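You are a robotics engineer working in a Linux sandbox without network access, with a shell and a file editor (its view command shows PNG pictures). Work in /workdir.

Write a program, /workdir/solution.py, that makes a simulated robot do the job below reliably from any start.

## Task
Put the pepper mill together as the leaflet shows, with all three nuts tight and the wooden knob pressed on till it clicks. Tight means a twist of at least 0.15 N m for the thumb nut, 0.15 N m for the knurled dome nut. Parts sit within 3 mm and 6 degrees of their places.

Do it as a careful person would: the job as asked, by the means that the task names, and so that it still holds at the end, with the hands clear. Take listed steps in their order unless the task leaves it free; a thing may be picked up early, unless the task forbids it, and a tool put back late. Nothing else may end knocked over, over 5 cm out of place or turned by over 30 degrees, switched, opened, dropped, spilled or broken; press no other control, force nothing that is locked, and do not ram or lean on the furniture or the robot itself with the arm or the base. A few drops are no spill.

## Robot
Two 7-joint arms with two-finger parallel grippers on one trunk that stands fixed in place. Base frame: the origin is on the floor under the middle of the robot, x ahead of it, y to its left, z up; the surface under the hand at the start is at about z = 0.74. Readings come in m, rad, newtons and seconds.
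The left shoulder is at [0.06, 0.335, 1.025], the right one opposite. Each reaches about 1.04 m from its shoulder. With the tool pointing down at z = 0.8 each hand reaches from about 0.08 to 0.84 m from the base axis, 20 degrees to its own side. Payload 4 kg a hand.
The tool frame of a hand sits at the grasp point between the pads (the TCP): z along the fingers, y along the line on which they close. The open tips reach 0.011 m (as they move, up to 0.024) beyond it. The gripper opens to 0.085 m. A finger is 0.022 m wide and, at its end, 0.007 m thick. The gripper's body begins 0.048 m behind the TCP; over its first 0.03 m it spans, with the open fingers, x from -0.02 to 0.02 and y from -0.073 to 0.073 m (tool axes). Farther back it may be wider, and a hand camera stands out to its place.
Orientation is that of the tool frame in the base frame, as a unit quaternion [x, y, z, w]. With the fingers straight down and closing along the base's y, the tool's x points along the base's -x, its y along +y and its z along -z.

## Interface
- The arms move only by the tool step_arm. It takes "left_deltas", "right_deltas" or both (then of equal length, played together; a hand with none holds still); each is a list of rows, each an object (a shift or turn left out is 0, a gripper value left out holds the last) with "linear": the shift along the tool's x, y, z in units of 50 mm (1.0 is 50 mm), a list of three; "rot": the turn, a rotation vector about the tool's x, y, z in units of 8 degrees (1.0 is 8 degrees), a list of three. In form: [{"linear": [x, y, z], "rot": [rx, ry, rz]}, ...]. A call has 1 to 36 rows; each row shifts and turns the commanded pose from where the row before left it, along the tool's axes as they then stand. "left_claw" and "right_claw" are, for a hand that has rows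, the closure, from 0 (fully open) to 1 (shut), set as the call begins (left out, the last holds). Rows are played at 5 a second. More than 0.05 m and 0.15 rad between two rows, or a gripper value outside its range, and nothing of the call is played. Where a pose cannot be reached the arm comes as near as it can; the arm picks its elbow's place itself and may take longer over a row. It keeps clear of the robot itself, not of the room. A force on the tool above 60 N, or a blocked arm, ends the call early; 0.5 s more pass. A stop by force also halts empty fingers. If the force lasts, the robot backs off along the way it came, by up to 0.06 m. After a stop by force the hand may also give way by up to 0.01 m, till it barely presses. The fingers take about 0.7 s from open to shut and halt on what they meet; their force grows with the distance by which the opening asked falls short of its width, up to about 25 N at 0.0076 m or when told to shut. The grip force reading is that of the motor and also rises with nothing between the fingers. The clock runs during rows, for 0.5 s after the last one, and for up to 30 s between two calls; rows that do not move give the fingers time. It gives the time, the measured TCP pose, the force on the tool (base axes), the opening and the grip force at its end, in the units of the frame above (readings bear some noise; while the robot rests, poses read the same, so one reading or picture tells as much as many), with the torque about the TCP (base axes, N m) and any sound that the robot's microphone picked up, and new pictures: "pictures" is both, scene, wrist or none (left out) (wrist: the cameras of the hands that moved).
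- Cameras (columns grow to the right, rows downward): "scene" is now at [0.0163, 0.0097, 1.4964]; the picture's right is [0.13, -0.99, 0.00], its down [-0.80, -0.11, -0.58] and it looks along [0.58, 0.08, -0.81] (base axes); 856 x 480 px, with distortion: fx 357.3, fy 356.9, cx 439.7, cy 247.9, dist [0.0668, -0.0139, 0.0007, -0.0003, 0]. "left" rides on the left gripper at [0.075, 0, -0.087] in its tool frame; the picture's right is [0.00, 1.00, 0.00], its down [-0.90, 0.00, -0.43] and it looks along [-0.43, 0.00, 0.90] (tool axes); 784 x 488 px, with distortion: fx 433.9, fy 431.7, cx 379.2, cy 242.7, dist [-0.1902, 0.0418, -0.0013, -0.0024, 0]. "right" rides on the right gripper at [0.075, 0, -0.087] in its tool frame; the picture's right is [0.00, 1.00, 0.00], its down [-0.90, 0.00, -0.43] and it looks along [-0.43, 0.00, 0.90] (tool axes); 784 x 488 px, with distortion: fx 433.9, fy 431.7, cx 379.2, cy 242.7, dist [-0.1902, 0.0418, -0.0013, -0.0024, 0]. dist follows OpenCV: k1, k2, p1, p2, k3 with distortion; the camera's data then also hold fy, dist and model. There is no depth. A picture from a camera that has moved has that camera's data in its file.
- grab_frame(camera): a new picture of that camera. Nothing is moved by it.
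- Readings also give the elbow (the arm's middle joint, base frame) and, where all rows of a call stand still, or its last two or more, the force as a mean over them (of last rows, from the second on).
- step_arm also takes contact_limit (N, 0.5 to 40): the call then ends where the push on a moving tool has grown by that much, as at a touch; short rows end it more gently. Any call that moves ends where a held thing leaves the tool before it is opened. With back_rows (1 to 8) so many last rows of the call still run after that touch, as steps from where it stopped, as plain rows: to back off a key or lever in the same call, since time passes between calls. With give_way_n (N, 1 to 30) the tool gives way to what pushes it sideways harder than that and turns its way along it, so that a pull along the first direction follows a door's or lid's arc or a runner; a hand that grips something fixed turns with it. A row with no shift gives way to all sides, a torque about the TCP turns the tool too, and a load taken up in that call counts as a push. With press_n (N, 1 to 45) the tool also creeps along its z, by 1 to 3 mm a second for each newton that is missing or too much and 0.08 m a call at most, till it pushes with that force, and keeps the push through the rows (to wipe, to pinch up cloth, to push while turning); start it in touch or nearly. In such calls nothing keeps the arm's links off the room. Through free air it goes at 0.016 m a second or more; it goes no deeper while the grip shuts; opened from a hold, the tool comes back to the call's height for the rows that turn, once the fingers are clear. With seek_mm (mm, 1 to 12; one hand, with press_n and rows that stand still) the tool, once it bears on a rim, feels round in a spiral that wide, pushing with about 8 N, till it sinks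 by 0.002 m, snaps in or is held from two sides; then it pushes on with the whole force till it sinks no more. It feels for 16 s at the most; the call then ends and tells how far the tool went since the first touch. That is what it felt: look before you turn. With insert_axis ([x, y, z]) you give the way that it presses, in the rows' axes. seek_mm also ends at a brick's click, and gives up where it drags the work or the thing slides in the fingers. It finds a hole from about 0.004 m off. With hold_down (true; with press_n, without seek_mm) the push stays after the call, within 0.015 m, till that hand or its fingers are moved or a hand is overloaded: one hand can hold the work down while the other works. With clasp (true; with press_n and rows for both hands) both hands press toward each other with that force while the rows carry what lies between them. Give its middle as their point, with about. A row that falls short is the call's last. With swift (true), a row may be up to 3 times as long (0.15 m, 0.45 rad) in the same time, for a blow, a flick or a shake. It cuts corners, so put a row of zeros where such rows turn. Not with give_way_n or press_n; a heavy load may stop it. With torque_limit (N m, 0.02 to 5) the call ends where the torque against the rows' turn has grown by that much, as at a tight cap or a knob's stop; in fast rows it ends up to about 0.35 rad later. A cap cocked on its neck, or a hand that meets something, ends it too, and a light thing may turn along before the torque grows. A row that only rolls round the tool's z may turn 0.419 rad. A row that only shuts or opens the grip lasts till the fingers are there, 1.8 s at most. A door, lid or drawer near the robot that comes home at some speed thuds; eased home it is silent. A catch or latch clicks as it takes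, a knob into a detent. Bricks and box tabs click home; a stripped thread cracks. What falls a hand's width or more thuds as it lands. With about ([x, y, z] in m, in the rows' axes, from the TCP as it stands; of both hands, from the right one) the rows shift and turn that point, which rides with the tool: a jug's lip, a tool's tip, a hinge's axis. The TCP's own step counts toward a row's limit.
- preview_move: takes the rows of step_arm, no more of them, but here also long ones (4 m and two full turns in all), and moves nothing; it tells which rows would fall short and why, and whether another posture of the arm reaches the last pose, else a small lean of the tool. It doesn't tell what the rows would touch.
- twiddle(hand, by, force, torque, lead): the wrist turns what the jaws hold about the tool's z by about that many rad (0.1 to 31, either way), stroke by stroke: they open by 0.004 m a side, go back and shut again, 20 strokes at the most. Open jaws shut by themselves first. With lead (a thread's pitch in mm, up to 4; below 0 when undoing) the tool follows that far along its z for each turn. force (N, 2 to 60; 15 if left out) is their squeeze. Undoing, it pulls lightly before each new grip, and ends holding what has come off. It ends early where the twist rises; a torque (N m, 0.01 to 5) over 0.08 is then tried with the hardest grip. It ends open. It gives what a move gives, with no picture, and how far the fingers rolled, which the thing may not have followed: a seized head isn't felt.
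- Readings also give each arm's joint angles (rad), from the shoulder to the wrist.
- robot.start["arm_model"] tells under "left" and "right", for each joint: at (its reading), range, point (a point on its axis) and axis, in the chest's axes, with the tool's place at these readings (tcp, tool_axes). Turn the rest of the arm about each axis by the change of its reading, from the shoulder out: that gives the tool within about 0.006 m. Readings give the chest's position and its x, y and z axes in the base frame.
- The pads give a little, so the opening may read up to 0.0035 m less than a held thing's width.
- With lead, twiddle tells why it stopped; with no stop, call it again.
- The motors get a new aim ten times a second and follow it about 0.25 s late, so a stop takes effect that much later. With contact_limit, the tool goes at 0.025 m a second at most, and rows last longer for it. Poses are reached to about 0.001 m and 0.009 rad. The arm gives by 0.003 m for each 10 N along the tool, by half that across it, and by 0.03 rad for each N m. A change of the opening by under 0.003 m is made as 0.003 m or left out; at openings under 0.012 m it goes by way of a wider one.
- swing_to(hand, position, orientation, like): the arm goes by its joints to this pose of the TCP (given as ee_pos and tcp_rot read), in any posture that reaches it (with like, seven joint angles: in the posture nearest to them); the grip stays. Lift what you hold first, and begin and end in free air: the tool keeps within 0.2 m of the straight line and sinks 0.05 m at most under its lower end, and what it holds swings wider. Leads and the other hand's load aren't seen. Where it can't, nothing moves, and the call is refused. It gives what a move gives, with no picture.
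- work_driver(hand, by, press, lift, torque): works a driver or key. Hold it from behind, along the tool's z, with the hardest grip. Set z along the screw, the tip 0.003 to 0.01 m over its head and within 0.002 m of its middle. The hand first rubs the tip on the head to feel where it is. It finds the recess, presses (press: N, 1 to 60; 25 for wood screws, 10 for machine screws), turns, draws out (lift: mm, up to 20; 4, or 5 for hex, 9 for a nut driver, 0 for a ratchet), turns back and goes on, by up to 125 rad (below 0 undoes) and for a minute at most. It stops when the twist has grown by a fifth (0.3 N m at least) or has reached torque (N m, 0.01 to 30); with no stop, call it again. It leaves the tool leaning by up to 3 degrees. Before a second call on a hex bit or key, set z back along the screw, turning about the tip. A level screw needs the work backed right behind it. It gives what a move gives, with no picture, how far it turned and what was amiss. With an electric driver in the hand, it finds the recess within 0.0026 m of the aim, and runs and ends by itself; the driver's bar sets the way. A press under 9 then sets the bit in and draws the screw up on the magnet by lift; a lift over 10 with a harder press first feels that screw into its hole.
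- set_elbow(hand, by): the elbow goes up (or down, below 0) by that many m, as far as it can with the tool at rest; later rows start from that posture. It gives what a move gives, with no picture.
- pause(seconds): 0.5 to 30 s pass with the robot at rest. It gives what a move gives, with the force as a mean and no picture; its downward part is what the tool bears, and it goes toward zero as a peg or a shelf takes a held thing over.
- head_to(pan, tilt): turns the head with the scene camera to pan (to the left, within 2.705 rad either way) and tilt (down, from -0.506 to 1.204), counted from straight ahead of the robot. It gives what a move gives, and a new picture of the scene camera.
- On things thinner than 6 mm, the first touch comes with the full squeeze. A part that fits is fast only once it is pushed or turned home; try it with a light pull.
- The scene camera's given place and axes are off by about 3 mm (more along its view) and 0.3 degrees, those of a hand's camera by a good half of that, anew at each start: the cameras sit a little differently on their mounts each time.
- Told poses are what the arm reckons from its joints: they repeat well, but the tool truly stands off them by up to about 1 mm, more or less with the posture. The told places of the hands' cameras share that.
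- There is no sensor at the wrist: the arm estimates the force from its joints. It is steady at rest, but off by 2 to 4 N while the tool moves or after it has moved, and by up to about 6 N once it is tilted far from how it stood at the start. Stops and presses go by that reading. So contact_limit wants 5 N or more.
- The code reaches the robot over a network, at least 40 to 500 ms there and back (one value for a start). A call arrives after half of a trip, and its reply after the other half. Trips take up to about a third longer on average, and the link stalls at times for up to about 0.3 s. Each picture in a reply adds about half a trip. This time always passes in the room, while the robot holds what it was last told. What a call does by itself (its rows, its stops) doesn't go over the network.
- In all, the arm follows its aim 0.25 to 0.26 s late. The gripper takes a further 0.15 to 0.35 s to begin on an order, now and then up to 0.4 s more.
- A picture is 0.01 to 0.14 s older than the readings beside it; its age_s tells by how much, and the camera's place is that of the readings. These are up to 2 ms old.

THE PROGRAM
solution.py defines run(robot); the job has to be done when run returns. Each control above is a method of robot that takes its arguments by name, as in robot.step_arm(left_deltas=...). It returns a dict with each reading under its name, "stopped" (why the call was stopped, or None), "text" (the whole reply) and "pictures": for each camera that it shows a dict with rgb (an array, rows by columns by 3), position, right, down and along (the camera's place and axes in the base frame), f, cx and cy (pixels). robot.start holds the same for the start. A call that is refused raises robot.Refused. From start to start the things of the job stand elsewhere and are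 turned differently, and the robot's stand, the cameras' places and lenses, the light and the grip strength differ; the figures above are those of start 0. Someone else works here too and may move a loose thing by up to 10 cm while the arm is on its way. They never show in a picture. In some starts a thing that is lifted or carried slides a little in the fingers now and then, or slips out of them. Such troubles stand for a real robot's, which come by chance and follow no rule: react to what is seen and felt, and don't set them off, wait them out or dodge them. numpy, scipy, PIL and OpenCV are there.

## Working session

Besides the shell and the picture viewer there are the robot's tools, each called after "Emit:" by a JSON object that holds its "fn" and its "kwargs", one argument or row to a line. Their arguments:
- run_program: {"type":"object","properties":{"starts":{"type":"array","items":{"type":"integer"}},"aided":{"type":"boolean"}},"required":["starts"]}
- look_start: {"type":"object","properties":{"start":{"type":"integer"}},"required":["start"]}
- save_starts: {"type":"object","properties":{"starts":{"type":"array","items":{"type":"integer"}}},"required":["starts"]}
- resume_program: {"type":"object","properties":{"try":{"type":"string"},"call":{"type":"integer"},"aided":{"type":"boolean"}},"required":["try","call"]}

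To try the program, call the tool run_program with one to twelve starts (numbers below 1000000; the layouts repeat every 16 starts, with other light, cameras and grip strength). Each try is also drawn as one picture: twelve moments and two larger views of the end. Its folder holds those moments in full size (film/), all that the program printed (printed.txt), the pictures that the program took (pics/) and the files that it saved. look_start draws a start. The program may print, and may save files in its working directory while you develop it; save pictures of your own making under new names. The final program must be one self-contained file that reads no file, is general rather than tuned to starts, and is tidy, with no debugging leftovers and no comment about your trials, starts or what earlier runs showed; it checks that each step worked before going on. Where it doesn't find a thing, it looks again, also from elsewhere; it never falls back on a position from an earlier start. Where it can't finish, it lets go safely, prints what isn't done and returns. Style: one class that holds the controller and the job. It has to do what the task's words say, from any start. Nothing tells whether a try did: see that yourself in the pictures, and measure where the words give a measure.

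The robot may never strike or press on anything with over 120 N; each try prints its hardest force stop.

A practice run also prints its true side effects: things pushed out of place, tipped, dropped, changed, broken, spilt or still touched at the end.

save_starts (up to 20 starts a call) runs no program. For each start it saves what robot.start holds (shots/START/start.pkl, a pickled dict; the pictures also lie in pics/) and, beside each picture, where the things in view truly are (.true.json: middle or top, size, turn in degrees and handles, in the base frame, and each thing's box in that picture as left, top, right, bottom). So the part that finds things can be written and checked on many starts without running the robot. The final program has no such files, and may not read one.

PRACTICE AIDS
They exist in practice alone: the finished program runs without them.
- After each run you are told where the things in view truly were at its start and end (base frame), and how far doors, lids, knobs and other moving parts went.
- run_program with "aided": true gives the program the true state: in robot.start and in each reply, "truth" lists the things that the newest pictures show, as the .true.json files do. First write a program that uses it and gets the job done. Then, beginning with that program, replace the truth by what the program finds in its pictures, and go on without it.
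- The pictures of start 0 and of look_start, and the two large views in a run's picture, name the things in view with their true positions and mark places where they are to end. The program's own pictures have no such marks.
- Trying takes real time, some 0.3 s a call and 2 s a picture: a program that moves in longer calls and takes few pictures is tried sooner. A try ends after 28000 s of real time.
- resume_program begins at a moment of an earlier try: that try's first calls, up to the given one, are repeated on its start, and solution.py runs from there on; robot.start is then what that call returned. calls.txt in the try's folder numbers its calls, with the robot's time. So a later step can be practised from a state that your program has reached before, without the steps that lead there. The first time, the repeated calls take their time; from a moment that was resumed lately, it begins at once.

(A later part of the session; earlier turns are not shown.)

```bash
cd /workdir; cat src/m_job.py
```

```text
    # ------------------------------------------------------------ fitting the parts

    def watch(self, hand, target, beside):
        """Brings the hand's camera to see a point of the mill, clear of the other hand at the poses beside."""
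        other, target = OTHER[hand], carry(self.case, target)
        body = gripper_points(round(self.gap(other) + SPARE))[:, :3]
        ground = self.ground(extra=[carry(T, body) for T in beside])
        screens = [*self.screens(), (gripper(self.gap(other)), beside[0])]
        if self.held:
            screens.append((SHAPES[self.held.part.kind], beside[0] @ self.held.T))
        options = np.array(list(product((240, 280, 330), range(-75, 76, 15), (48, 62, 72))))
        poses = np.array([eye_pose(target, distance, yaw - 90 * SIDE[hand], tilt) for distance, yaw, tilt in options])
        eyes = [carry(T, CAMERA) for T in poses]
        probes, sight = target + grid((8, 8, 4), 4), carry(beside[0], CAMERA) - target
        costs = self.effort(hand, poses) + abs(options - (240, 0, 62)) @ (1 / 100, 1 / 200, 1 / 40)
        costs += 100 * (intrusion(ground, gripper_points(OPEN), poses)[:, -1] > 0)
        costs += [5 * hidden(screens, probes, eye) + max(0, 50 - angle(eye - target, sight)) / 15 for eye in eyes]
        self.say("watch", hand, options[costs.argmin()], costs.min())  #D
        self.travel({hand: poses[costs.argmin()]}, {hand: OPEN}, exact=False)

    def gauge(self, hand, name):
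        """Measures with both cameras where the case stands and how the step's part sits, held or fitted.

        Returns the part's pose in the case's frame.
        """
        views = [self.look(each, self.screens(mill=False)) for each in (hand, OTHER[hand])]
        case, tool, held = levelled(self.case, TABLE), self.tool(hand), self.held
        guides = ("crank", "shaft") if held and SHAFT_TIP in STEPS[name].ledges else ("crank",)
        names = [other for other in self.fitted if other in guides or other == name]
        if "shaft" in guides:
            self.fitted["shaft"] = in_bearing(self.fitted["shaft"])
        things = [(mill_shape(tuple(other for other in self.fitted if other not in names)), case, np.eye(4), "case")]
        for other in names:
            freedom = other if other in FREEDOMS else "resting"
            things.append((SHAPES[STEPS[other].kind], case @ self.fitted[other], np.eye(4), freedom))
        if held:
            self.check_grip()
            T = squeezed(held.part.kind, held.T)
            things.append((SHAPES[held.part.kind], tool @ T, inverse(T) @ shift(z=18), "held"))
        poses, supports = gauged(views, things)
        self.trace_gauge(name, views, things, poses, supports, names)  #D
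        if supports[0] < 0.2:
            raise RuntimeError("the case is no longer where it was")
        if supports[-1 if held else 1 + names.index(name)] < 0.12:
            raise RuntimeError(f"the {name} is not where it should be")
        self.case = poses[0]
        self.fitted.update({other: inverse(self.case) @ T for other, T in zip(names, poses[1:])})
        if held:
            held.T = inverse(tool) @ poses[-1]
            return self.carried()
        return self.fitted[name]

    def carried(self):
        """The held part's pose in the case's frame."""
        return inverse(self.case) @ self.tool(self.held.hand) @ self.held.T @ inverse(self.held.spin)

    def carrying(self, T):
        """The tool's pose that has the held part at the pose T in the case's frame."""
        return self.case @ T @ self.held.spin @ inverse(self.held.T)

    def track(self, name, z, ledge=None):
        """The part's pose in the case's frame at the height z on its way over a ledge."""
        seat = STEPS[name].seat
        if name == "knob":
            crank = self.fitted["crank"]
            return crank @ shift(CRANK_ARM, 0, z - STEPS["crank"].seat[2, 3])
        if ledge not in ON_SHAFT:
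            return placed(seat, (*seat[:2, 3], z))
        shaft = self.fitted["shaft"]
        yaw = wrapped(bearing(shaft[:3, 0]), 90) if name == "crank" else 0
        return shift(*carry(shaft, Z * (ledge - shaft[2, 3]))[:2], z) @ turn(Z * yaw)

    def entry(self, name):
        """The pose in the case's frame from which the part is brought to its seat."""
        if name == "drawer":
            return DRAWER_OUT
        top = PIN_TOP if "crank" in self.fitted else SHAFT_TIP if "shaft" in self.fitted else POST_TOP
        return placed(STEPS[name].seat, (*STEPS[name].seat[:2, 3], top + 14))

    def sits(self, name, T):
        """Whether the pose in the case's frame is on the part's track, and far enough along it."""
        step = STEPS[name]
        if name == "drawer":
            return abs(T[0, 3]) < 5 and T[1, 3] > DRAWER_HALF_IN[1, 3] - 12 and abs(T[2, 3] - step.seat[2, 3]) < 7
        aside = norm(T[:2, 3] - self.track(name, T[2, 3])[:2, 3])
        return aside < 4.5 and step.seat[2, 3] - 6 < T[2, 3] < step.deep and angle(T[:3, 2], Z) < 14

    def fetch(self, name):
        """Takes the step's part in a grip that suits its seat, by way of the table where there is none."""
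        kind = STEPS[name].kind
        ends = (DRAWER_OUT, DRAWER_HALF_IN) if name == "drawer" else (STEPS[name].seat, self.entry(name))
        for _ in range(3):
            part, views = self.find(kind)
            if self.sits(name, inverse(self.case) @ part.T):
                self.forget(part)
                self.fitted[name] = inverse(self.case) @ part.T
                return
            goal, other_end = self.case @ ends
            choice = self.plan(part, spun(kind, goal), (other_end - goal)[:3, 3])
            if choice:
                self.take(part, views, choice)
                self.held.spin = inverse(goal) @ choice.goal
                return
            self.relay(part, views)
        raise RuntimeError(f"no grip on the {name} suits its seat")

    def clear_lane(self):
        """Moves aside the parts that lie in the drawer's way."""
        def in_the_way(part):
            return in_lane(self.case, carry(part.T, SHAPES[part.kind].skin[:, 0]), 12).any()

        for part in [part for part in self.loose if part.kind != "drawer" and in_the_way(part)]:
            views = self.inspect(part)
            if views and in_the_way(part):
                self.relay(part, views)

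    def slide_in(self):
        """Slides the held drawer half way into the case."""
        hand = self.held.hand
        self.steer(hand, self.carrying(moved(DRAWER_OUT, 3 * Z)))
        self.gauge(hand, "drawer")
        for y in (-160, DRAWER_HALF_IN[1, 3]):
            here = placed(DRAWER_OUT, (0, self.carried()[1, 3], DRAWER_OUT[2, 3]))
            for forward in (1, 3):
                self.steer(hand, self.carrying(moved(here, forward * Y)))
            self.steer(hand, self.carrying(placed(here, (0, y, here[2, 3]))), limit=7)
            if self.gauge(hand, "drawer")[1, 3] < y - 4:
                raise RuntimeError("the drawer did not go in")

    def pass_ledge(self, name, ledge):
        """Lowers the held part past a ledge; where it catches, it is lifted and tried a little aside."""
        hand, step = self.held.hand, STEPS[name]
        probes = PROBES[:8] + TWISTS if (name, ledge) == ("crank", SQUARE_TOP) else PROBES
        for tries, (x, y, yaw) in enumerate(probes):
            def lower(z, pace, aside=shift(x, y) @ turn(Z * yaw)):
                return self.steer(hand, self.carrying(self.track(name, z, ledge) @ aside), pace)

            if tries or ledge not in (SQUARE_TOP, SQUARE_FOOT):
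                lower(ledge + 6.5, 5)
                if tries < 2 or tries % 3 == 0:
                    self.gauge(hand, name)
                lower(ledge + 4.5, 3)
            lower(ledge + 2.2, 3)
            lower(ledge - 5.5, 1.2)
            self.check_grip()
            z = self.carried()[2, 3]
            self.say("ledge", name, ledge, "try", tries, self.carried()[:3, 3], self.track(name, z, ledge)[:2, 3])  #D
            if z < ledge - 2.3:
                if yaw:
                    self.fitted["shaft"] = self.fitted["shaft"] @ turn(Z * yaw)
                return
            if z > ledge + 6 and tries:
                break
        raise RuntimeError(f"the {step.kind} caught on its way down")

    def lower(self, name):
        """Lowers the held part until it bears on its seat, or on the thread or pin above that."""
        hand, step = self.held.hand, STEPS[name]
        for ledge in step.ledges:
            self.pass_ledge(name, ledge)
        for _ in range(3):
            for z, pace in ((step.seat[2, 3] + 4, 3), (step.seat[2, 3] - 3, 1.2)):
                if self.carried()[2, 3] > z + 1:
                    here = self.carried()
                    self.steer(hand, self.carrying(placed(here, (*here[:2, 3], z))), pace)
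            T = self.gauge(hand, name)
            if self.sits(name, T):
                return
        raise RuntimeError(f"the {name} did not come down to its seat")

    def swing_crank(self, hand, yaw):
        """Turns the crank, by what the hand holds of it, from this yaw to the case's right."""
        if abs(yaw) > 0.7:
            arc = np.linspace(0, -yaw, 2 + int(abs(yaw) / 3))[1:]
            self.play({hand: [about(self.case, turn(Z * a)) @ self.aim[hand] for a in arc]}, contact_limit=10)
            self.fitted.update({name: turn(Z * -yaw) @ T for name, T in self.fitted.items() if name in MOVING})

    def press(self, hand):
        """Presses down, harder each time, until the knob clicks."""
        for force in (12, 20, 28, 36):
            reply = self.go(hand, moved(self.aim[hand], -Z * (8 + force / 2)), pace=0.8, contact_limit=force)
            self.clicked = "click" in str(reply.get("heard", ""))
            self.say("press", force, carry(inverse(self.case), self.tool(hand)[:3, 3]), reply.get("heard"))  #D
            if self.clicked:
                break

    def fit(self, name):
        """Brings the held part to its seat, lets go of it and checks that it stays there."""
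        hand, step, part = self.held.hand, STEPS[name], self.held.part
        entry = self.entry(name)
        self.bring(hand, self.carrying(moved(entry, 30 * Z * (name == "drawer"))))
        if name == "drawer":
            target, stations = (0, -68, 28), (DRAWER_OUT, DRAWER_HALF_IN)
        else:
            target = (*step.seat[:2, 3], step.ledges[0] + 4)
            stations = (placed(entry, (*target[:2], target[2] + 4)), entry, step.seat)
        self.watch(OTHER[hand], target, [self.carrying(T) for T in stations])
        self.gauge(hand, name)
        try:
            if name == "drawer":
                self.slide_in()
            else:
                self.lower(name)
        except RuntimeError:
            back = (entry - self.carried())[:3, 3] * (Y if name == "drawer" else Z)
            self.go(hand, moved(self.aim[hand], self.case[:3, :3] @ back), pace=6)
            raise
        if name == "crank":
            self.swing_crank(hand, bearing(self.carried()[:3, 0]))
        if name == "knob":
            self.swing_crank(hand, bearing(self.carried()[:3, 3]))
            self.press(hand)
        self.fitted[name] = self.carried()
        self.release()
        try:
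            if not self.sits(name, self.gauge(hand, name)):
                raise RuntimeError(f"the {name} did not stay on its seat")
        except RuntimeError:
            part.T = self.case @ self.fitted.pop(name)
            self.loose.append(part)
            raise

    # ------------------------------------------------------------ pushing home and tightening

    def upright_over(self, point, hands=HANDS, yaws=range(0, 360, 15)):
        """The hand and the turn (in the case's frame) with which an upright tool stands best at a point of the mill."""
        turns = np.array([pointing_down(yaw) for yaw in yaws])
        poses = self.case @ pose(point) @ turns
        costs = np.array([self.effort(hand, poses) + self.handiness(hand, poses)
                          + abs(poses[0, 1, 3] - self.shoulder[hand][1]) / 1000 for hand in hands])
        row, column = np.unravel_index(costs.argmin(), costs.shape)
        return hands[row], turns[column]

    def push_drawer(self, name):
        """Pushes the drawer home by its knob, with the side of the shut fingers."""
        home = STEPS[name].seat[1, 3]
        hand, R = self.upright_over((0, home - 60, 60), yaws=(90, 270))

        def before(y, rise=0):
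            return self.case @ placed(R, (0, y - 30.5, 35 + rise))

        self.bring(hand, before(self.fitted[name][1, 3] - 10, 45), 0)
        self.watch(OTHER[hand], (0, -68, 28), [before(-115), before(home)])
        further = 0
        for _ in range(4):
            y = self.gauge(hand, name)[1, 3]
            if y > home - 2:
                self.go(hand, before(y - 12, 60))
                return
            further += home - y if y > home - 10 else 0
            self.steer(hand, before(y - 10))
            self.steer(hand, before(home - 8), limit=8)
            self.steer(hand, before(home + min(further, 5)), 2, 8)
            self.fitted[name] = placed(STEPS[name].seat, (0, carry(inverse(self.case), self.tool(hand)[:3, 3])[1] + 30.5, 8))
            self.go(hand, before(self.fitted[name][1, 3] - 14, 5))
        raise RuntimeError("the drawer did not go home")

    def hold_crank(self, hand, name):
        """Takes the crank by its pin and holds it level, so that the shaft cannot turn."""
        def pin(crank):
            return carry(self.case @ crank, (CRANK_ARM, 0, 22.5))

        def grip(R):
            return placed(R, pin(self.fitted["crank"]) - (tip_reach(6) - 6) * R[:3, 2])

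        options = np.array(list(product(range(135, 226, 15), (55, 65, 75))))
        poses = np.array([grip(self.case @ pointing_down(*option)) for option in options])
        costs = self.effort(hand, poses) + crowding(self.ground(), gripper_points(26), poses)
        R = poses[(costs + abs(options - (180, 65)) @ (1 / 100, 1 / 50)).argmin()]
        self.travel({hand: grip(R) @ shift(z=-45)}, {hand: 26})
        self.gauge(OTHER[hand], name)
        for back in (15, 0):
            self.steer(hand, grip(R) @ shift(z=-back), limit=8)
        self.set_fingers(hand, 0)
        self.say("pin", self.gap(hand), pin(STEPS["crank"].seat) - pin(self.fitted["crank"]))  #D
        if not self.holds(hand, 6):
            raise RuntimeError("the fingers did not get the crank's pin")
        self.steer(hand, moved(self.tool(hand), pin(STEPS["crank"].seat) - pin(self.fitted["crank"])), 2)
        self.fitted["crank"] = STEPS["crank"].seat

    def tighten(self, name):
        """Screws a nut down until a second try meets the torque at once, and checks that it is down."""
        step, dome = STEPS[name], name == "dome nut"
        width = GRIPS[step.kind][0]

        def grip(T, rise=0):
            return self.case @ placed(R, T[:3, 3] + Z * (3 + tip_reach(width) + rise))

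        hand, R = self.upright_over(step.seat[:3, 3] + 45 * Z, HANDS[:1] if dome else HANDS)
        self.bring(hand, grip(self.fitted[name], 24), width + SPARE)
        if dome:
            self.hold_crank(OTHER[hand], name)
        else:
            beside = [grip(self.fitted[name], 24) @ turn(Z * a) for a in range(0, 360, 30)]
            self.watch(OTHER[hand], step.seat[:3, 3] + 16 * Z, beside + [moved(T, -30 * Z) for T in beside])
        T = self.gauge(hand, name)
        centre = pose(carry(T, 7 * Z) - 7 * Z)
        for rise in (12, 5, 0):
            self.steer(hand, grip(centre, rise), 4, 8)
        for _ in range(8):
            reply = self.note(self.robot.twiddle(hand=hand, by=31, force=15, torque=0.25, lead=1.0))
            self.aim[hand] = self.tool(hand)
            tight = "torque asked" in (reply["stopped"] or "") and abs(reply.get("fingers rolled", 0)) < 0.5
            if tight or "hold nothing" in reply["text"]:
                break
            low = grip(step.seat)[2, 3] - self.aim[hand][2, 3]
            if low > 0:
                self.go(hand, moved(self.aim[hand], low * Z))
        self.fitted[name] = step.seat
        self.let_go(hand, width, 28)
        T = self.gauge(hand, name)
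        if dome:
            self.set_fingers(OTHER[hand], 26)
            self.go(OTHER[hand], self.aim[OTHER[hand]] @ shift(z=-45))
        if not tight or T[2, 3] > step.seat[2, 3] + 2.2:
            raise RuntimeError(f"the {name} is not tight")

    def press_knob(self, name):
        """Presses on the knob's top with the shut fingers, unless it has clicked home already."""
        if self.clicked:
            return
        hand, R = self.upright_over(STEPS[name].seat[:3, 3] + 60 * Z)

        def over(rise):
            return self.case @ placed(R, carry(self.fitted[name], 34 * Z) + Z * (tip_reach(0) + rise))

        self.bring(hand, over(18), 0)
        self.watch(OTHER[hand], STEPS[name].seat[:3, 3] + 20 * Z, [over(18), over(-10)])
        self.gauge(hand, name)
        for rise in (8, 2):
            self.steer(hand, over(rise))
        self.press(hand)
        self.go(hand, over(25))
        T = inverse(self.fitted["crank"]) @ self.gauge(hand, name)
        if not self.clicked and T[2, 3] > 9:
            raise RuntimeError("the knob did not click")

    # ------------------------------------------------------------ the job

    def assemble(self, name):
        """Does one step of the leaflet, going on from wherever an earlier attempt has left it."""
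        if self.case is None:
            self.survey()
        if name not in self.fitted and not self.held:
            if name == "drawer":
                self.clear_lane()
            self.fetch(name)
        if self.held:
            self.fit(name)
        finish = {"drawer": self.push_drawer, "nut": self.tighten, "dome": self.tighten, "knob": self.press_knob}
        if STEPS[name].kind in finish:
            finish[STEPS[name].kind](name)
        if name not in MOVING:
            self.fitted[name] = STEPS[name].seat

    def clear_hands(self, keep):
        """Takes both hands away from the work; a held part is put back unless it is to be kept."""
        self.note(self.robot.pause(seconds=1))
        held = self.held
        if held and not self.holds(held.hand, GRIPS[held.part.kind][0]):
            held.part.T = resting(held.part.kind, self.tool(held.hand) @ held.T, TABLE)
            self.loose.append(held.part)
            self.held = None
        for hand in self.free_hands():
            if not self.is_at(hand, PARKED[hand]):
                if self.gap(hand) > 2 and self.state[hand + "_gripper_force"] > 5:
                    self.set_fingers(hand, self.gap(hand) + SPARE)
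                self.steer(hand, moved(self.aim[hand], 40 * way_out(self.aim[hand])), limit=15)
        self.park(*HANDS)
        if self.held and not keep:
            self.set_down(held.part.T)
            self.park(*HANDS)

    def persist(self, name):
        """Tries a step until it works or the attempts are used up; returns what went wrong last, or None."""
        trouble = None
        for attempt in range(ATTEMPTS):
            try:
                if attempt:
                    if self.held:
                        self.held.setbacks += 1
                    self.clear_hands(keep=self.held and self.held.setbacks < 3)
                    if self.case is not None:
                        self.find_case()
                self.assemble(name)
                return None
            except (RuntimeError, self.robot.Refused) as error:
                trouble = error
                self.trace_trouble(name, error)  #D
        return trouble

    def build(self):
        for index, name in enumerate(STEPS):
            if name in self.finished: continue  #D
            self.checkpoint(name)  #D
            trouble = self.persist(name)
            if trouble:
                print(f"Not done: {', '.join(list(STEPS)[index:])} ({trouble}).")
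                break
            self.finished.append(name)  #D
        try:
            self.clear_hands(keep=False)
        except (RuntimeError, self.robot.Refused) as error:
            print(f"The hands could not be taken clear ({error}).")
```

```bash
cd /workdir; cat src/c_vision.py
```

```text
# ---------------------------------------------------------------- pictures

def glints(brightness, scale):
    """How strongly a small bright spot stands out near each pixel; scale is in pixels a mm."""
    sides = [np.round(7 * scale * heading(a)[:2]).astype(int) for a in (0, 45, 90, 135)]
    around = np.max([np.roll(brightness, side, (0, 1)) + np.roll(brightness, -side, (0, 1)) for side in sides], 0)
    return cv2.dilate(brightness - around / 2, cv2.getStructuringElement(cv2.MORPH_ELLIPSE, (int(22 * scale) | 1,) * 2))


def make_view(picture, correction=np.eye(4)):
    """A picture with its camera's pose, its colour gradients and, at half size, its tones and glints."""
    axes = np.stack([picture["right"], picture["down"], picture["along"]], 1)
    told = pose(np.array(picture["position"]) * 1000, Rotation.from_matrix(axes).as_matrix())
    rgb = cv2.GaussianBlur(picture["rgb"].astype(np.float32), (0, 0), 0.9)
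    slopes = [cv2.Sobel(rgb, cv2.CV_32F, dx, 1 - dx, scale=1 / 8) for dx in (1, 0)]
    level = cv2.GaussianBlur(rgb.mean(2), (0, 0), 3.0) + 25
    grain = float(np.median(np.linalg.norm(slopes[0][::4, ::4], axis=2)))
    tone = np.log(rgb[::2, ::2] + 6) @ np.float32([[1, 0, 0], [-1, 1, 1], [0, -1, 0]])
    tone = np.dstack([tone, glints(tone[..., 2], picture["f"] / max(150, told[2, 3] - TABLE) / 2)])
    return SimpleNamespace(T=told @ correction, told=told, tone=tone, slopes=slopes, screens=[], responses={},
                           faint=np.maximum(0.035 * level, 2.2 * grain), size=np.array(rgb.shape[1::-1]),
                           focal=np.array([picture["f"], picture["fy"]]), dist=np.array(picture["dist"]),
                           centre=np.array([picture["cx"], picture["cy"]]))


def project(view, points, camera=None):
    T = view.T if camera is None else camera
    q = (points - T[:3, 3]) @ T[:3, :3]
    depth = np.maximum(q[..., 2], 1e-3)
    x, y = np.clip(q[..., 0] / depth, -2, 2), np.clip(q[..., 1] / depth, -2, 2)
    k1, k2, p1, p2, k3 = view.dist
    rr = x * x + y * y
    gain = 1 + rr * (k1 + rr * (k2 + rr * k3))
    return np.stack([x * gain + 2 * p1 * x * y + p2 * (rr + 2 * x * x),
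                     y * gain + 2 * p2 * x * y + p1 * (rr + 2 * y * y)], -1) * view.focal + view.centre


def on_level(view, pixels, z):
    """Where the rays through these pixels meet the height z."""
    flat = (np.reshape(pixels, (-1, 1, 2)) - view.centre) / view.focal
    flat = cv2.undistortPointsIter(flat, np.eye(3), view.dist, None, None, (3, 30, 1e-7))[:, 0]
    rays = np.c_[flat, np.ones(len(flat))] @ view.T[:3, :3].T
    return view.T[:3, 3] + rays * ((z - view.T[2, 3]) / np.minimum(rays[:, 2], -0.05))[:, None]


def sample(image, pixels):
    pixels = pixels.astype(np.float32)
    return cv2.remap(image, pixels[..., 0], pixels[..., 1], cv2.INTER_LINEAR, borderMode=cv2.BORDER_REPLICATE)


def in_sight(view, points, screens=()):
    """Which points lie in the picture with none of the (shape, pose) screens before them."""
    pixels = project(view, points)
    seen = ((pixels > 3) & (pixels < view.size - 4)).all(1) & ((points - view.T[:3, 3]) @ view.T[:3, 2] > 20)
    for s, T in [*view.screens, *screens]:
        back = inverse(T)
        if seen.any():
            seen[seen] = ~blocked(s, carry(back, points[seen]), carry(back, view.T[:3, 3]))
    return seen


def outline(view, s, T, screens=(), most=400):
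    """The shape's edge samples that show in the view: their indices and weights."""
    eye = carry(inverse(T), view.T[:3, 3])
    sight = unit(eye - s.edges[:, 0])
    first, second = (sight * s.edges[:, 2]).sum(1), (sight * s.edges[:, 3]).sum(1)
    rim = first * second < 0
    crease = (first > 0) & (second > 0) & ((s.edges[:, 2] * s.edges[:, 3]).sum(1) < 0.7)
    length = np.linalg.norm(np.cross(sight, s.edges[:, 1]), axis=1)
    index = np.flatnonzero((rim | crease) & (length > 0.25))
    index = index[np.linspace(0, len(index) - 1, min(len(index), 2 * most)).astype(int)]
    lifted = s.edges[index, 0] + 0.3 * unit(s.edges[index, 2] + s.edges[index, 3]) + 0.5 * sight[index]
    index = index[in_sight(view, carry(T, lifted), [(s, T), *screens])]
    index = index[np.linspace(0, len(index) - 1, min(len(index), most)).astype(int)]
    return index, np.where(rim[index], 1.0, 0.5) * length[index]


def in_picture(view, T, edges):
    """Pixels and normals of edge samples."""
    pixels = project(view, carry(T, edges[:, 0]))
    along = unit(project(view, carry(T, edges[:, 0] + 0.1 * edges[:, 1])) - pixels)
    return pixels, along[:, ::-1] * [1, -1]


def nearest_edges(view, pixels, normals, reach):
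    """Along each normal: how far off the likeliest edge lies, and how clear it is (0 to 1)."""
    offsets = np.arange(-np.ceil(reach) - 1, np.ceil(reach) + 1.1, 0.5)
    track = pixels[:, None] + offsets[:, None] * normals[:, None]
    gx, gy = (sample(g, track) for g in view.slopes)
    nx, ny = normals[:, :1, None], normals[:, 1:, None]
    across, askew = np.linalg.norm(gx * nx + gy * ny, axis=2), np.linalg.norm(gy * nx - gx * ny, axis=2)
    ratio = np.maximum(across - askew, 0) / sample(view.faint, track)
    clarity = (ratio ** 2 / (1 + ratio ** 2))[:, 2:-2]
    before, here, after = across[:, :-4], across[:, 2:-2], across[:, 4:]
    clarity *= (here >= across[:, 1:-3]) & (here > across[:, 3:-1])
    rows = np.arange(len(pixels))
    best = (clarity * np.exp(-(offsets[2:-2] / reach) ** 2)).argmax(1)
    a, b, c = before[rows, best], here[rows, best], after[rows, best]
    return offsets[2 + best] + np.clip(0.5 * (c - a) / np.maximum(2 * b - a - c, 1e-6), -0.5, 0.5), clarity[rows, best]


def support(views, s, T, screens=(), slack=1.2):
    """The share of the shape's edges that the views bear out."""
    found = total = 0.0
    for view in views:
        index, weights = outline(view, s, T, screens)
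        if len(index):
            offsets, clarity = nearest_edges(view, *in_picture(view, T, s.edges[index]), 2.0)
            found += (weights * clarity * np.exp(-0.5 * (offsets / slack) ** 2)).sum()
            total += weights.sum()
    return found / max(total, 12.0)


def nudge(F, x):
    """The motion that turns about the frame F by x[3:6] and shifts along it by x[:3]."""
    return about(F, pose(x[:3]) @ turn(x[3:6]))


def adjust(views, layout, spread, reaches, screens=(), faith=1.0):
    """Finds the parameters x for which the shapes' edges best meet those in the views.

    layout(x) gives the (shape, pose) pairs and each view's camera pose; x is expected
    within spread of zero, and faith weighs the edges against that.
    """
    spread = np.asarray(spread, float)
    x = np.zeros(len(spread))
    for reach in reaches:
        things, cameras = layout(x)
        matches = []
        for v, view in enumerate(views):
            view = SimpleNamespace(**{**vars(view), "T": cameras[v]})
            for k, (s, T) in enumerate(things):
                index, weights = outline(view, s, T, [*screens, *things[:k], *things[k + 1:]])
                if len(index):
                    pixels, normals = in_picture(view, T, s.edges[index])
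                    offsets, clarity = nearest_edges(view, pixels, normals, reach)
                    matches.append((v, k, index, normals, (pixels * normals).sum(1) + offsets, weights * clarity))
        if not matches:
            break

        def misses(values):
            now, lenses = layout(values)
            return np.concatenate([
                (project(views[v], carry(now[k][1], now[k][0].edges[index, 0]), lenses[v]) * normals).sum(1) - aims
                for v, k, index, normals, aims, _ in matches])

        trust = faith * np.concatenate([m[-1] for m in matches])
        start = misses(x)
        slopes = np.stack([(misses(x + 0.01 * e) - start) * 100 for e in np.eye(len(x))], 1) * spread
        step = np.zeros(len(x))
        for _ in range(4):
            weights = trust / (1 + ((start + slopes @ step) / (0.4 * reach)) ** 2) ** 2 / max(1.0, reach / 2) ** 2
            information = slopes.T @ (slopes * weights[:, None]) + np.eye(len(x))
            step = -np.linalg.solve(information, slopes.T @ (weights * start) + x / spread)
        x = x + step * spread
    return x


def refine(views, s, T, spread, reaches, screens=(), F=None, faith=1.0):
    """The pose near T that fits the views; the spread is in the frame F, else about the shape's middle."""
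    cameras, F = [view.T for view in views], T @ pose(s.middle) if F is None else F
    x = adjust(views, lambda x: ([(s, nudge(F, x) @ T)], cameras), spread, reaches, screens, faith)
    return nudge(F, x) @ T


def edge_maps(view, slack):
    """For each of eight directions, how clear an edge lies within slack pixels."""
    if slack not in view.responses:
        gx, gy = view.slopes
        xx, xy, yy = (np.einsum("ijk,ijk->ij", a, b) for a, b in ((gx, gx), (gx, gy), (gy, gy)))
        maps = []
        for a in np.arange(8) * np.pi / 8:
            c, s = np.float32(np.cos(a)), np.float32(np.sin(a))
            power = np.maximum(c * c * xx + 2 * c * s * xy + s * s * yy, 0)
            across, askew = np.sqrt(power), np.sqrt(np.maximum(xx + yy - power, 0))
            ratio = np.maximum(across - 1.5 * askew, 0) / view.faint
            crest = across / (cv2.dilate(across, np.ones((3, 3))) + 1e-3)
            clarity = (ratio ** 2 / (1 + ratio ** 2) * crest ** 2).astype(np.float32)
            if slack > 1:
                clarity = cv2.dilate(clarity, cv2.getStructuringElement(cv2.MORPH_ELLIPSE, (2 * slack - 1,) * 2))
            maps.append((255 * cv2.GaussianBlur(clarity, (0, 0), 0.7 * slack)).astype(np.uint8))
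        view.responses[slack] = np.pad(np.stack(maps), ((0, 0), (1, 1), (1, 1)))
    return view.responses[slack]


def grid(spans, pitch):
    axes = [np.arange(-int(span / pitch), int(span / pitch) + 1) * pitch for span in spans]
    return np.stack(np.meshgrid(*axes), -1).reshape(-1, len(spans))


def sweep(views, s, T, offsets, slack=2, screens=(), most=90):
    """How well the shape's edges meet those in the views when it is moved by each of the offsets."""
    found, total = np.zeros(len(offsets)), 0.0
    middle = carry(T, s.middle)
    for view in views:
        index, weights = outline(view, s, T, screens, most)
        if len(index) < 6:
            continue
        maps = edge_maps(view, slack)
        pixels, normals = in_picture(view, T, s.edges[index])
        ways = np.round(np.arctan2(normals[:, 1], normals[:, 0]) * 8 / np.pi).astype(int) % 8
        slides = np.round(project(view, middle + offsets) - project(view, middle)).astype(int)
        _, first, where = np.unique(slides @ [1, 100000], return_index=True, return_inverse=True)
        u, v = (np.clip(np.round(pixels[:, k]).astype(int) + slides[first, k:k + 1] + 1, 0, view.size[k] + 1)
                for k in (0, 1))
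        found += (maps[ways, v, u] @ weights)[where] / 255
        total += weights.sum()
    return found / max(total, 12.0)
```

```bash
cd /workdir; cat src/k_control.py src/l_find.py
```

```text
# ---------------------------------------------------------------- the controller and the job

OPEN = 85.0
PARKED = {hand: placed(pointing_down(-70 * SIDE[hand]), (350, 500 * SIDE[hand], 1040)) for hand in HANDS}
FIELD = (620, 50), (360, 580)
RIVALS = {"nut": "bush", "bush": "nut"}
ATTEMPTS = 6


def best(entries):
    """Of (merit, ...) tuples, the one with the highest merit."""
    return max(entries, key=lambda entry: entry[0])


class MillBuilder:
    """Drives both arms and puts the pepper mill together. A step that fails raises RuntimeError."""

    def __init__(self, robot):
        self.robot = robot
        self.state = dict(robot.start)
        self.aim = {hand: self.tool(hand) for hand in HANDS}
        chest = np.array(robot.start["chest position"]) * 1000
        self.shoulder = {hand: chest + np.array(robot.start["arm_model"][hand]["point"][1]) * 1000 for hand in HANDS}
        self.mount = {hand: np.eye(4) for hand in HANDS}  # how each camera truly sits
        self.tint = {}  # the table's hue in each camera
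        self.surveys = 0
        self.case = None
        self.fixtures = []  # (kind, pose) of what stays on the table
        self.clutter = np.zeros((0, 3))
        self.loose = []  # the parts that lie about, each with its kind and pose
        self.refuted = []  # sightings that a close look did not bear out
        self.held = None
        self.fitted = {}  # for each step's part, its pose in the case's frame
        self.clicked = False

    # ------------------------------------------------------------ readings

    def note(self, reply):
        self.state.update(reply)
        return reply

    def tool(self, hand):
        return pose(np.array(self.state[hand + "_ee_pos"]) * 1000,
                    Rotation.from_quat(self.state[hand + "_tcp_rot"]).as_matrix())

    def gap(self, hand):
        return self.state[hand + "_finger_gap"] * 1000

    def holds(self, hand, width):
        return max(1.2, width - 4.5) < self.gap(hand) < width + 3.5

    def free_hands(self):
        return [hand for hand in HANDS if not self.held or self.held.hand != hand]

    def look(self, hand, screens=()):
        """A new view from the hand's camera, in which the grippers and the screens hide things."""
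        view = make_view(self.note(self.robot.grab_frame(camera=hand))["pictures"][hand], self.mount[hand])
        view.screens = [*((gripper(self.gap(each)), self.tool(each)) for each in HANDS), *screens]
        view.tool = self.tool(hand)
        view.n = self.robot.n  #D
        if hand in self.tint:
            balance(view, self.tint[hand])
        return view

    def calibrate(self, hand, views):
        """Finds how the hand's camera truly sits, from the finger pads in its pictures, and its tint."""
        pads, told = pad_edges(self.gap(hand)), inverse(views[0].tool) @ views[0].told
        own = [SimpleNamespace(**{**vars(view), "T": told, "screens": []}) for view in views]
        sideways = grid((5, 5, 0), 0.2) @ told[:3, :3].T
        trials = [(sweep(own, pads, pose(depth * told[:3, 2]), sideways, 1, most=200), depth)
                  for depth in np.arange(-4, 4.1, 0.8)]
        _, scores, depth = best((scores.max(), scores, depth) for scores, depth in trials)
        tool = refine(own, pads, pose(depth * told[:3, 2] + sideways[scores.argmax()]),
                      (2, 2, 2, 0.15, 0.15, 0.15), (2, 1.5, 1.5))
        self.mount[hand] = inverse(told) @ inverse(tool) @ told
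        tones = np.concatenate([table_tones(view) for view in views])
        self.tint[hand] = np.median(tones[tones[:, 1] > np.percentile(tones[:, 1], 45)], 0)[:2]
        self.say("calibrate", hand, support(own, pads, tool), self.mount[hand][:3, 3], self.tint[hand])  #D
        for view in views:
            view.T = view.told @ self.mount[hand]
            balance(view, self.tint[hand])

    # ------------------------------------------------------------ what stands where

    def mill(self):
        """The case and what is fitted to it, as (kind, pose) pairs."""
        if self.case is None:
            return []
        return [("case", self.case), *((STEPS[name].kind, self.case @ T) for name, T in self.fitted.items())]

    def screens(self, mill=True):
        """The tall things, as (shape, pose) pairs."""
        tall = [(kind, T) for kind, T in self.fixtures if kind in ("leaflet", "holder")]
        return [(SHAPES[kind], T) for kind, T in tall + (self.mill() if mill else [])]

    def ground(self, without=None, extra=()):
        """The terrain of all known things but one, and of the extra sets of points."""
        things = [*self.fixtures, *self.mill(), *((part.kind, part.T) for part in self.loose if part is not without)]
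        return terrain(np.concatenate([self.clutter, *extra, *(carry(T, SHAPES[kind].skin[:, 0]) for kind, T in things)]))

    def vacant(self, kind, T, parts):
        """Whether a thing of this kind can lie at T, given the parts that are known."""
        taken = [(other, P) for other, P in self.fixtures if other not in ("leaflet", "board")]
        taken += [("case", self.case), *((part.kind, part.T) for part in parts)]
        return not any(overlap(kind, T, *other) for other in taken)

    # ------------------------------------------------------------ moving

    def effort(self, hand, poses):
        """A cost for each pose: nothing where it is easy for the arm, and large where it is out of reach."""
        stretch, bend, roll = posture(hand, self.shoulder[hand], poses)
        strain = np.max([0 * bend, (stretch - 670) / 52, (330 - stretch) / 60, (bend - 100) / 13, (35 - bend) / 20,
                         (abs(roll - 180) - 135) / 29], 0)
        return 2 * strain ** 2 + 100 * (strain > 0.92)

    def path(self, hand, goals, pace=48.0, turn_pace=8.5):
        """Poses a row apart through the goals; the hand rolls the way its wrist allows."""
        T, poses = self.aim[hand], []
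        roll = 180 - np.degrees(self.state[hand + "_joint angles"][6])
        for goal in goals:
            (lean0, yaw0), (lean1, yaw1) = lean_and_yaw(T), lean_and_yaw(goal)
            short, ways = wrapped(yaw1 - yaw0), []
            far = abs(short) > 12 or norm(goal[:2, 3] - T[:2, 3]) > 100 or norm(lean1 - lean0) > 20
            for spin in (short, short - np.copysign(360, short))[:1 + far]:
                count = 1 + int(max(norm(goal[:3, 3] - T[:3, 3]) / pace, (abs(spin) + norm(lean1 - lean0)) / turn_pace))
                way = [placed(turn(lean0 + t * (lean1 - lean0)) @ pointing_down(yaw0 + t * spin),
                              T[:3, 3] + t * (goal[:3, 3] - T[:3, 3])) for t in np.arange(1, count + 1) / count]
                end = np.unwrap([roll, *posture(hand, self.shoulder[hand], way)[2]], period=360)[-1]
                ways.append((-abs(end - 180), end, way))
            _, roll, way = best(ways)
            poses += way
            T = goal
        return poses

    def play(self, paths, openings=None, **options):
        """Runs the hands along their paths; returns the last reply."""
        length = max(map(len, paths.values()))
        for first in range(0, length, 36):
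            orders, aims = {}, dict(self.aim)
            for hand, poses in paths.items():
                rows = orders[hand + "_deltas"] = []
                for i in range(first, min(length, first + 36)):
                    goal = poses[i] if i < len(poses) else aims[hand]
                    delta, aims[hand] = inverse(aims[hand]) @ goal, goal
                    rows.append({"linear": (delta[:3, 3] / 50).tolist(), "rot": (turn_vector(delta) / 8).tolist()})
                if openings and hand in openings:
                    orders[hand + "_claw"] = float(np.clip(1 - openings[hand] / OPEN, 0, 1))
            reply = self.note(self.robot.step_arm(**orders, **options))
            for hand in paths:
                self.aim[hand] = aims[hand] if not reply["stopped"] and self.is_at(hand, aims[hand]) else self.tool(hand)
            if reply["stopped"]:
                break
        return reply

    def is_at(self, hand, T, slack=1.0):
        miss = inverse(T) @ self.tool(hand)
        return norm(miss[:3, 3]) < 5 * slack and norm(turn_vector(miss)) < 2.5 * slack

    def go(self, hand, *goals, pace=15.0, **options):
        return self.play({hand: self.path(hand, goals, pace)}, **options)

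    def set_fingers(self, hand, opening):
        self.play({hand: [self.aim[hand]]}, {hand: opening})

    def steer(self, hand, goal, pace=5.0, limit=6.0):
        """Feels its way to the goal, aiming off by what the arm now misses its aim by."""
        aim, tool = self.aim[hand], self.tool(hand)
        goal = placed(aim @ inverse(tool) @ goal, goal[:3, 3] + np.clip(aim[:3, 3] - tool[:3, 3], -2, 2))
        return self.play({hand: self.path(hand, [goal], pace, 2.0)}, contact_limit=limit)

    def route(self, hand, goal, opening, ground):
        """A path that rises, crosses over all things at the least height, and comes down on the goal."""
        start, body = self.aim[hand], gripper_points(round(opening))
        if hand not in self.free_hands():
            load = carry(self.held.T, SHAPES[self.held.part.kind].skin[::9, 0])
            body = np.r_[body, np.c_[load, np.full(len(load), 4.0)]]
        for level in np.arange(min(start[2, 3], goal[2, 3]), goal[2, 3] + 250, 20):
            up, over = (placed(T, (*T[:2, 3], max(T[2, 3], level))) for T in (start, goal))
            across = self.path(hand, [up, over])[len(self.path(hand, [up])) - 1:]
            if intrusion(ground, body, across)[:, -1].max() < -16:
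                break
        return self.path(hand, [up, up, over, over, goal])

    def travel(self, goals, openings=None, exact=True):
        """Takes the hands through free air to their goals."""
        ground = self.ground()
        widths = {hand: self.gap(hand) for hand in HANDS} | (openings or {})
        for _ in range(2):
            goals = {hand: goal for hand, goal in goals.items()
                     if not self.is_at(hand, goal) or abs(widths[hand] - self.gap(hand)) > 4}
            if not goals:
                return
            reply = self.play({hand: self.route(hand, goal, widths[hand], ground) for hand, goal in goals.items()},
                              openings)
            if reply["stopped"]:
                raise RuntimeError(reply["stopped"])
            if not exact:
                return
        if not all(self.is_at(hand, goal, 2.0) for hand, goal in goals.items()):
            raise RuntimeError("an arm fell short of its goal")

    def park(self, *hands):
        self.travel({hand: PARKED[hand] for hand in hands}, exact=False)

    def bring(self, hand, goal, opening=None):
        """Takes one hand to its goal, with the other out of its way."""
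        self.park(OTHER[hand])
        self.travel({hand: goal}, None if opening is None else {hand: opening})

    def let_go(self, hand, width, distance=40):
        """Opens the fingers round what they hold and draws them off it."""
        self.set_fingers(hand, width + SPARE)
        self.go(hand, moved(self.aim[hand], distance * way_out(self.aim[hand])), pace=10)

    # ------------------------------------------------------------ finding the parts

    def overview(self):
        """Views of the whole table from both hands; each time from a little elsewhere."""
        sway = 45 * heading(135 * self.surveys) * bool(self.surveys)
        self.surveys += 1
        views = {hand: [] for hand in HANDS}
        for x, tilt, order in ((400, 10, HANDS), (600, 18, HANDS[::-1]), (780, 32, HANDS)):
            for inner in order:
                targets = {hand: sway + (x, 45 + SIDE[hand] * (140 if hand == inner else 380), TABLE) for hand in HANDS}
                goals = {hand: eye_pose(target, 370, bearing(target - self.shoulder[hand]) + 35 * SIDE[hand], tilt)
                         for hand, target in targets.items()}
                self.travel(goals, {hand: OPEN for hand in self.free_hands()}, exact=False)
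                for hand in HANDS:
                    views[hand].append(self.look(hand))
        for hand in HANDS:
            if hand not in self.tint:
                self.calibrate(hand, views[hand])
        return views["left"] + views["right"]

    def chart(self, field):
        """Finds the leaflet, the two boards and what is fixed on them."""
        boards = [levelled(T, TABLE) for _, T in search(field, "board", 2, 1)]
        corners = [(k, T) for k, board in enumerate(boards) for T in spun("board", board)]
        _, shaft, k, board = best((*upright_shaft(field.views, T @ HOLDER_PLACE), k, T) for k, T in corners)
        bridge = search(field, "bridge", 2, 2)[0][1][:3, 3]
        ribbed = min(spun("board", boards[1 - k]), key=lambda T: norm(carry(T, 90 * Y) - bridge))
        self.fixtures = [("leaflet", search(field, "leaflet", 1, 2)[0][1]), ("board", board), ("board", ribbed),
                         ("holder", levelled(shaft, BOARD)), ("peg", board @ PEG_PLACE),
                         *(("rib", ribbed @ place) for place in RIB_PLACES)]

    def survey(self):
        """Looks over the whole table for the case and for all parts that are still loose."""
        views = self.overview()
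        field = evidence(views, *FIELD)
        score, case = search(field, "case", 2, 2)[0]
        self.say("survey case", score, case[:3, 3], bearing(case[:3, 0]))  #D
        if score < 0.2:
            raise RuntimeError("the case was not found")
        self.case = levelled(case, TABLE)
        if not self.fixtures:
            self.chart(field)
        for view in views:
            view.screens += self.screens()
        field = evidence(views, *FIELD)
        wanted = [step.kind for name, step in STEPS.items() if name not in self.fitted]
        if self.held:
            wanted.remove(self.held.part.kind)
        sightings = [(score, kind, T) for kind in dict.fromkeys(wanted)
                     for score, T in search(field, kind, 3 + 2 * (kind in ("nut", "bush", "dome", "cone")), 3)]
        if "shaft" in wanted:
            score, T = upright_shaft(views, dict(self.fixtures)["holder"])
            sightings.append((1.5 * score, "shaft", T))
        self.loose = []
        for score, kind, T in sorted(sightings, key=lambda sighting: -sighting[0]):
            refuted = any(part.kind == kind and overlap(kind, T, kind, part.T) for part in self.refuted)
            if kind in wanted and score > 0.1 and self.vacant(kind, T, self.loose):
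                if not refuted or self.surveys % 3 == 0:
                    wanted.remove(kind)
                    self.loose.append(SimpleNamespace(kind=kind, T=T))
                    self.say("survey", kind, score, self.where(kind, T))  #D
        self.clutter = clutter(field, [*self.mill(), *((part.kind, part.T) for part in self.loose)])

    def study(self, target, distance, screens):
        """Two views of the target from different sides, by whichever free hand sees it best."""
        ground, probes, choices = self.ground(), target + grid((14, 14, 0), 14), []
        options = np.array(list(product((0, 50, 110), range(0, 360, 20), (12, 28, 42))))
        poses = np.array([eye_pose(target, distance + farther, yaw, tilt) for farther, yaw, tilt in options])
        eyes = np.array([carry(T, CAMERA) for T in poses])
        costs = options[:, 0] / 60 + abs(options[:, 2] - 28) / 40
        costs += 100 * (intrusion(ground, gripper_points(OPEN), poses)[:, -1] > -10)
        costs += [6 * hidden(screens, probes, eye) for eye in eyes]
        sights = unit(eyes - target)
        alike = np.maximum(0, 38 - np.degrees(np.arccos(np.clip(sights @ sights.T, -1, 1)))) / 6
        for hand in self.free_hands():
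            single = costs + self.effort(hand, poses) + abs(target[1] - self.shoulder[hand][1]) / 1000
            rolls = posture(hand, self.shoulder[hand], poses)[2]
            start = abs(rolls - 180 + np.degrees(self.state[hand + "_joint angles"][6]))
            pairs = single[:, None] + single + alike + (start[:, None] + abs(rolls[:, None] - rolls)) / 400
            choices.append((-pairs.min(), hand, np.unravel_index(pairs.argmin(), pairs.shape)))
        _, hand, pair = best(choices)
        self.park(OTHER[hand])
        views = []
        for k in pair:
            self.travel({hand: poses[k]}, {hand: OPEN}, exact=False)
            views.append(self.look(hand, screens))
        return views

    def match(self, views, part):
        """The part's pose in close views, where it was or within reach of there; None if it is not seen."""
        kind, others = part.kind, [other for other in self.loose if other is not part]
        field = evidence(views, carry(part.T, SHAPES[kind].middle), (130, 130))
        score, T = settled(views, kind, part.T)
        sightings = [(score * (1.5 if kind == "shaft" else 1.1), T)]
        sightings += [(score, T) for score, T in search(field, kind, 3, 3) if self.vacant(kind, T, others)]
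        self.say("match", kind, *(f"{score:.2f} {self.where(kind, T)} |" for score, T in sightings[:3]))  #D
        for score, T in sorted(sightings, key=lambda sighting: -sighting[0]):
            rival = settled(views, RIVALS[kind], T)[0] if kind in RIVALS else 0
            self.say("rival", rival) if rival else None  #D
            if score > max(0.25, rival):
                return T
        return None

    def inspect(self, part):
        """Looks at the part closely, following it if it has been moved; returns the views if it is found."""
        s, farther = SHAPES[part.kind], 0
        for _ in range(4):
            middle = carry(part.T, s.middle)
            views = self.study(middle, 170 + 0.55 * np.ptp(s.skin[:, 0], axis=0).max() + farther, self.screens())
            T = self.match(views, part)
            if T is None and farther:
                break
            if T is not None:
                part.T = T
                if not farther and norm(carry(T, s.middle) - middle) < 35:
                    self.recheck(views, [other for other in self.loose if other is not part], middle)
                    return views
            farther = 130 if T is None else 0
        return None

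    def recheck(self, views, parts, centre):
        """Improves the poses of those parts that lie near the centre of close views."""
        for part in parts:
            if norm(carry(part.T, SHAPES[part.kind].middle) - centre) < 110 and part.kind != "shaft":
                score, T = settled(views, part.kind, part.T)
                if score > 0.4:
                    part.T = T

    def find(self, kind):
        """A loose part of this kind, and close views of it."""
        for looked in range(3):
            if looked:
                self.survey()
            for part in [part for part in self.loose if part.kind == kind]:
                views = self.inspect(part)
                if views:
                    return part, views
                self.refuted.append(part)
                self.forget(part)
        raise RuntimeError(f"the {kind} was not found")

    def forget(self, part):
        self.loose = [other for other in self.loose if other is not part]

    def find_case(self):
        middle = carry(self.case, 70 * Z)
        views = self.study(middle, 330, self.screens(mill=False))
        field = evidence(views, middle, (130, 130))
        score, T = best([settled(views, "case", self.case), *search(field, "case", 1, 2)])
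        self.say("find case", score, T[:3, 3] - self.case[:3, 3])  #D
        if score > 0.2:
            self.case = levelled(T, TABLE)
        else:
            self.survey()

    # ------------------------------------------------------------ picking up and setting down

    def handiness(self, hand, poses):
        """A cost for tool poses at the mill: the other hand's camera should see in between the fingers."""
        return 0.6 * (poses[:, :3, 1] @ self.case[:3, 0]) ** 2 + 0.12 * (1 - SIDE[hand] * poses[:, 1, 0])

    def plan(self, part, goals, stroke):
        """The easiest way to take the part to one of the goals and to move it by the stroke from there."""
        kind, ground, body = part.kind, self.ground(part), fingers(part.kind)
        starts = spun(kind, part.T)
        if kind in REVERSIBLE:
            starts = np.r_[starts, spun(kind, flipped(kind, part.T))]

        def costs(poses, offset):
            both = np.array([poses, poses])
            both[1, :, :3, 3] += offset
            lean = np.degrees(np.arccos(np.clip(-poses[:, 2, 2], -1, 1)))
            cost = np.array([self.effort(hand, both).max(0) for hand in HANDS]) + (lean / 55) ** 2 + 100 * (lean > 95)
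            possible = cost.min(0) < 40
            if possible.any():
                cost[:, possible] += crowding(ground, body, poses[possible])
            return cost

        choice = SimpleNamespace(cost=20.0, hand=None)
        for cost, grip, squared in grips(kind):
            if cost >= choice.cost:
                break
            here = costs(starts @ grip, 40 * Z)
            if cost + here.min() >= choice.cost:
                continue
            there = costs(goals @ squared, stroke) + [self.handiness(hand, goals @ squared) for hand in HANDS]
            for hand, first, second in zip(HANDS, here, there):
                total = cost + first.min() + second.min() + abs(part.T[1, 3] - self.shoulder[hand][1]) / 1500
                if total < choice.cost:
                    choice = SimpleNamespace(cost=total, hand=hand, grip=grip,
                                             start=starts[first.argmin()], goal=goals[second.argmin()])
        self.say("plan", kind, choice.hand, choice.cost, *([self.told(choice.start @ choice.grip), "grip", choice.grip[:3, 3], "goal", self.told(choice.goal @ choice.grip)] if choice.hand else []))  #D
        return choice if choice.hand else None

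    def sight(self, part, views):
        """Improves the part's pose with one more view, which has to show it."""
        s = SHAPES[part.kind]
        spin = 2 if part.kind in PERIOD else 0.01
        before = part.T  #D
        part.T = refine(views, s, part.T, (2, 2, 1.5, 1, 1, spin), (6, 4, 2.5, 1.5))
        self.say("sight", part.kind, part.T[:3, 3] - before[:3, 3], *(support([view], s, part.T) for view in views))  #D
        if support(views[-1:], s, part.T) < 0.15:
            raise RuntimeError(f"the {part.kind} is no longer where it was")

    def take(self, part, views, choice):
        """Picks the part up as planned."""
        hand, width, part.T = choice.hand, GRIPS[part.kind][0], choice.start

        def above(rise):
            return moved(part.T @ choice.grip, rise * way_out(part.T @ choice.grip))

        self.bring(hand, above(55), width + SPARE)
        views = [*views, self.look(hand, self.screens())]
        self.sight(part, views)
        for rise in (14, 0):
            stopped = self.steer(hand, above(rise), limit=8)["stopped"]
            if stopped and not self.is_at(hand, above(rise), 0.6):
                self.steer(hand, above(rise), limit=8)
                if not self.is_at(hand, above(rise), 0.6):
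                    raise RuntimeError(f"the fingers met something on their way to the {part.kind}")
        self.sight(part, [views[-1], self.look(hand, self.screens())])
        T = squeezed(part.kind, inverse(self.tool(hand)) @ part.T)
        self.set_fingers(hand, 0)
        self.say("gripped", part.kind, self.gap(hand), T[:3, 3], inverse(choice.grip)[:3, 3])  #D
        if not self.holds(hand, width):
            self.let_go(hand, max(width, self.gap(hand)))
            raise RuntimeError(f"the fingers did not get the {part.kind}")
        self.forget(part)
        self.held = SimpleNamespace(hand=hand, part=part, T=T, spin=np.eye(4), setbacks=0)
        self.go(hand, moved(self.aim[hand], 40 * Z), pace=10)
        self.check_grip()

    def check_grip(self):
        if not self.holds(self.held.hand, GRIPS[self.held.part.kind][0]):
            raise RuntimeError(f"the {self.held.part.kind} slipped out of the fingers")

    def set_down(self, T):
        """Sets the held part down on the table at T."""
        hand, part = self.held.hand, self.held.part
        goal = T @ inverse(self.held.T)
        self.bring(hand, moved(goal, 45 * Z))
        for rise, pace in ((34, 5), (6, 4), (-3, 1.5)):
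            self.steer(hand, moved(goal, rise * Z), pace)
        self.release()
        self.loose.append(part)

    def release(self):
        """Lets go of the held part where it is now."""
        held, self.held = self.held, None
        held.part.T = self.tool(held.hand) @ held.T
        self.let_go(held.hand, GRIPS[held.part.kind][0])

    def free_spots(self, part):
        """The nearest few places on the bare table, out of the drawer's way, with room for part and fingers."""
        need = np.ptp(SHAPES[part.kind].skin[:, 0], axis=0).max() / 2 + 35
        room = TILE * cv2.distanceTransform(np.uint8(self.ground(part)[..., 0] <= TABLE), cv2.DIST_L2, 3)
        spots = grid((160, 400, 0), 40) + (480, 40, TABLE)
        spots = spots[(room[tiles(spots)] > need) & ~in_lane(self.case, spots, need)]
        remoteness = np.linalg.norm(spots - part.T[:3, 3], axis=1) + abs(spots[:, 0] - 480)
        return spots[np.argsort(remoteness)[:4]]

    def relay(self, part, views):
        """Moves the part to a free spot: upright if a grip allows that, else on its side."""
        kind, spots = part.kind, self.free_spots(part)
        if not len(spots):
            raise RuntimeError(f"there is no room to set the {kind} down")
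        for tilt in PUT_DOWN.get(kind, (0,)):
            lying = resting(kind, turn(Y * tilt) @ pose(-SHAPES[kind].middle), 0)
            goals = np.array([pose(spot) @ turn(Z * yaw) @ lying for spot in spots for yaw in range(0, 360, 30)])
            choice = self.plan(part, goals, 45 * Z)
            if choice:
                self.take(part, views, choice)
                self.set_down(choice.goal)
                return
        raise RuntimeError(f"no grip on the {kind} is within reach")
```

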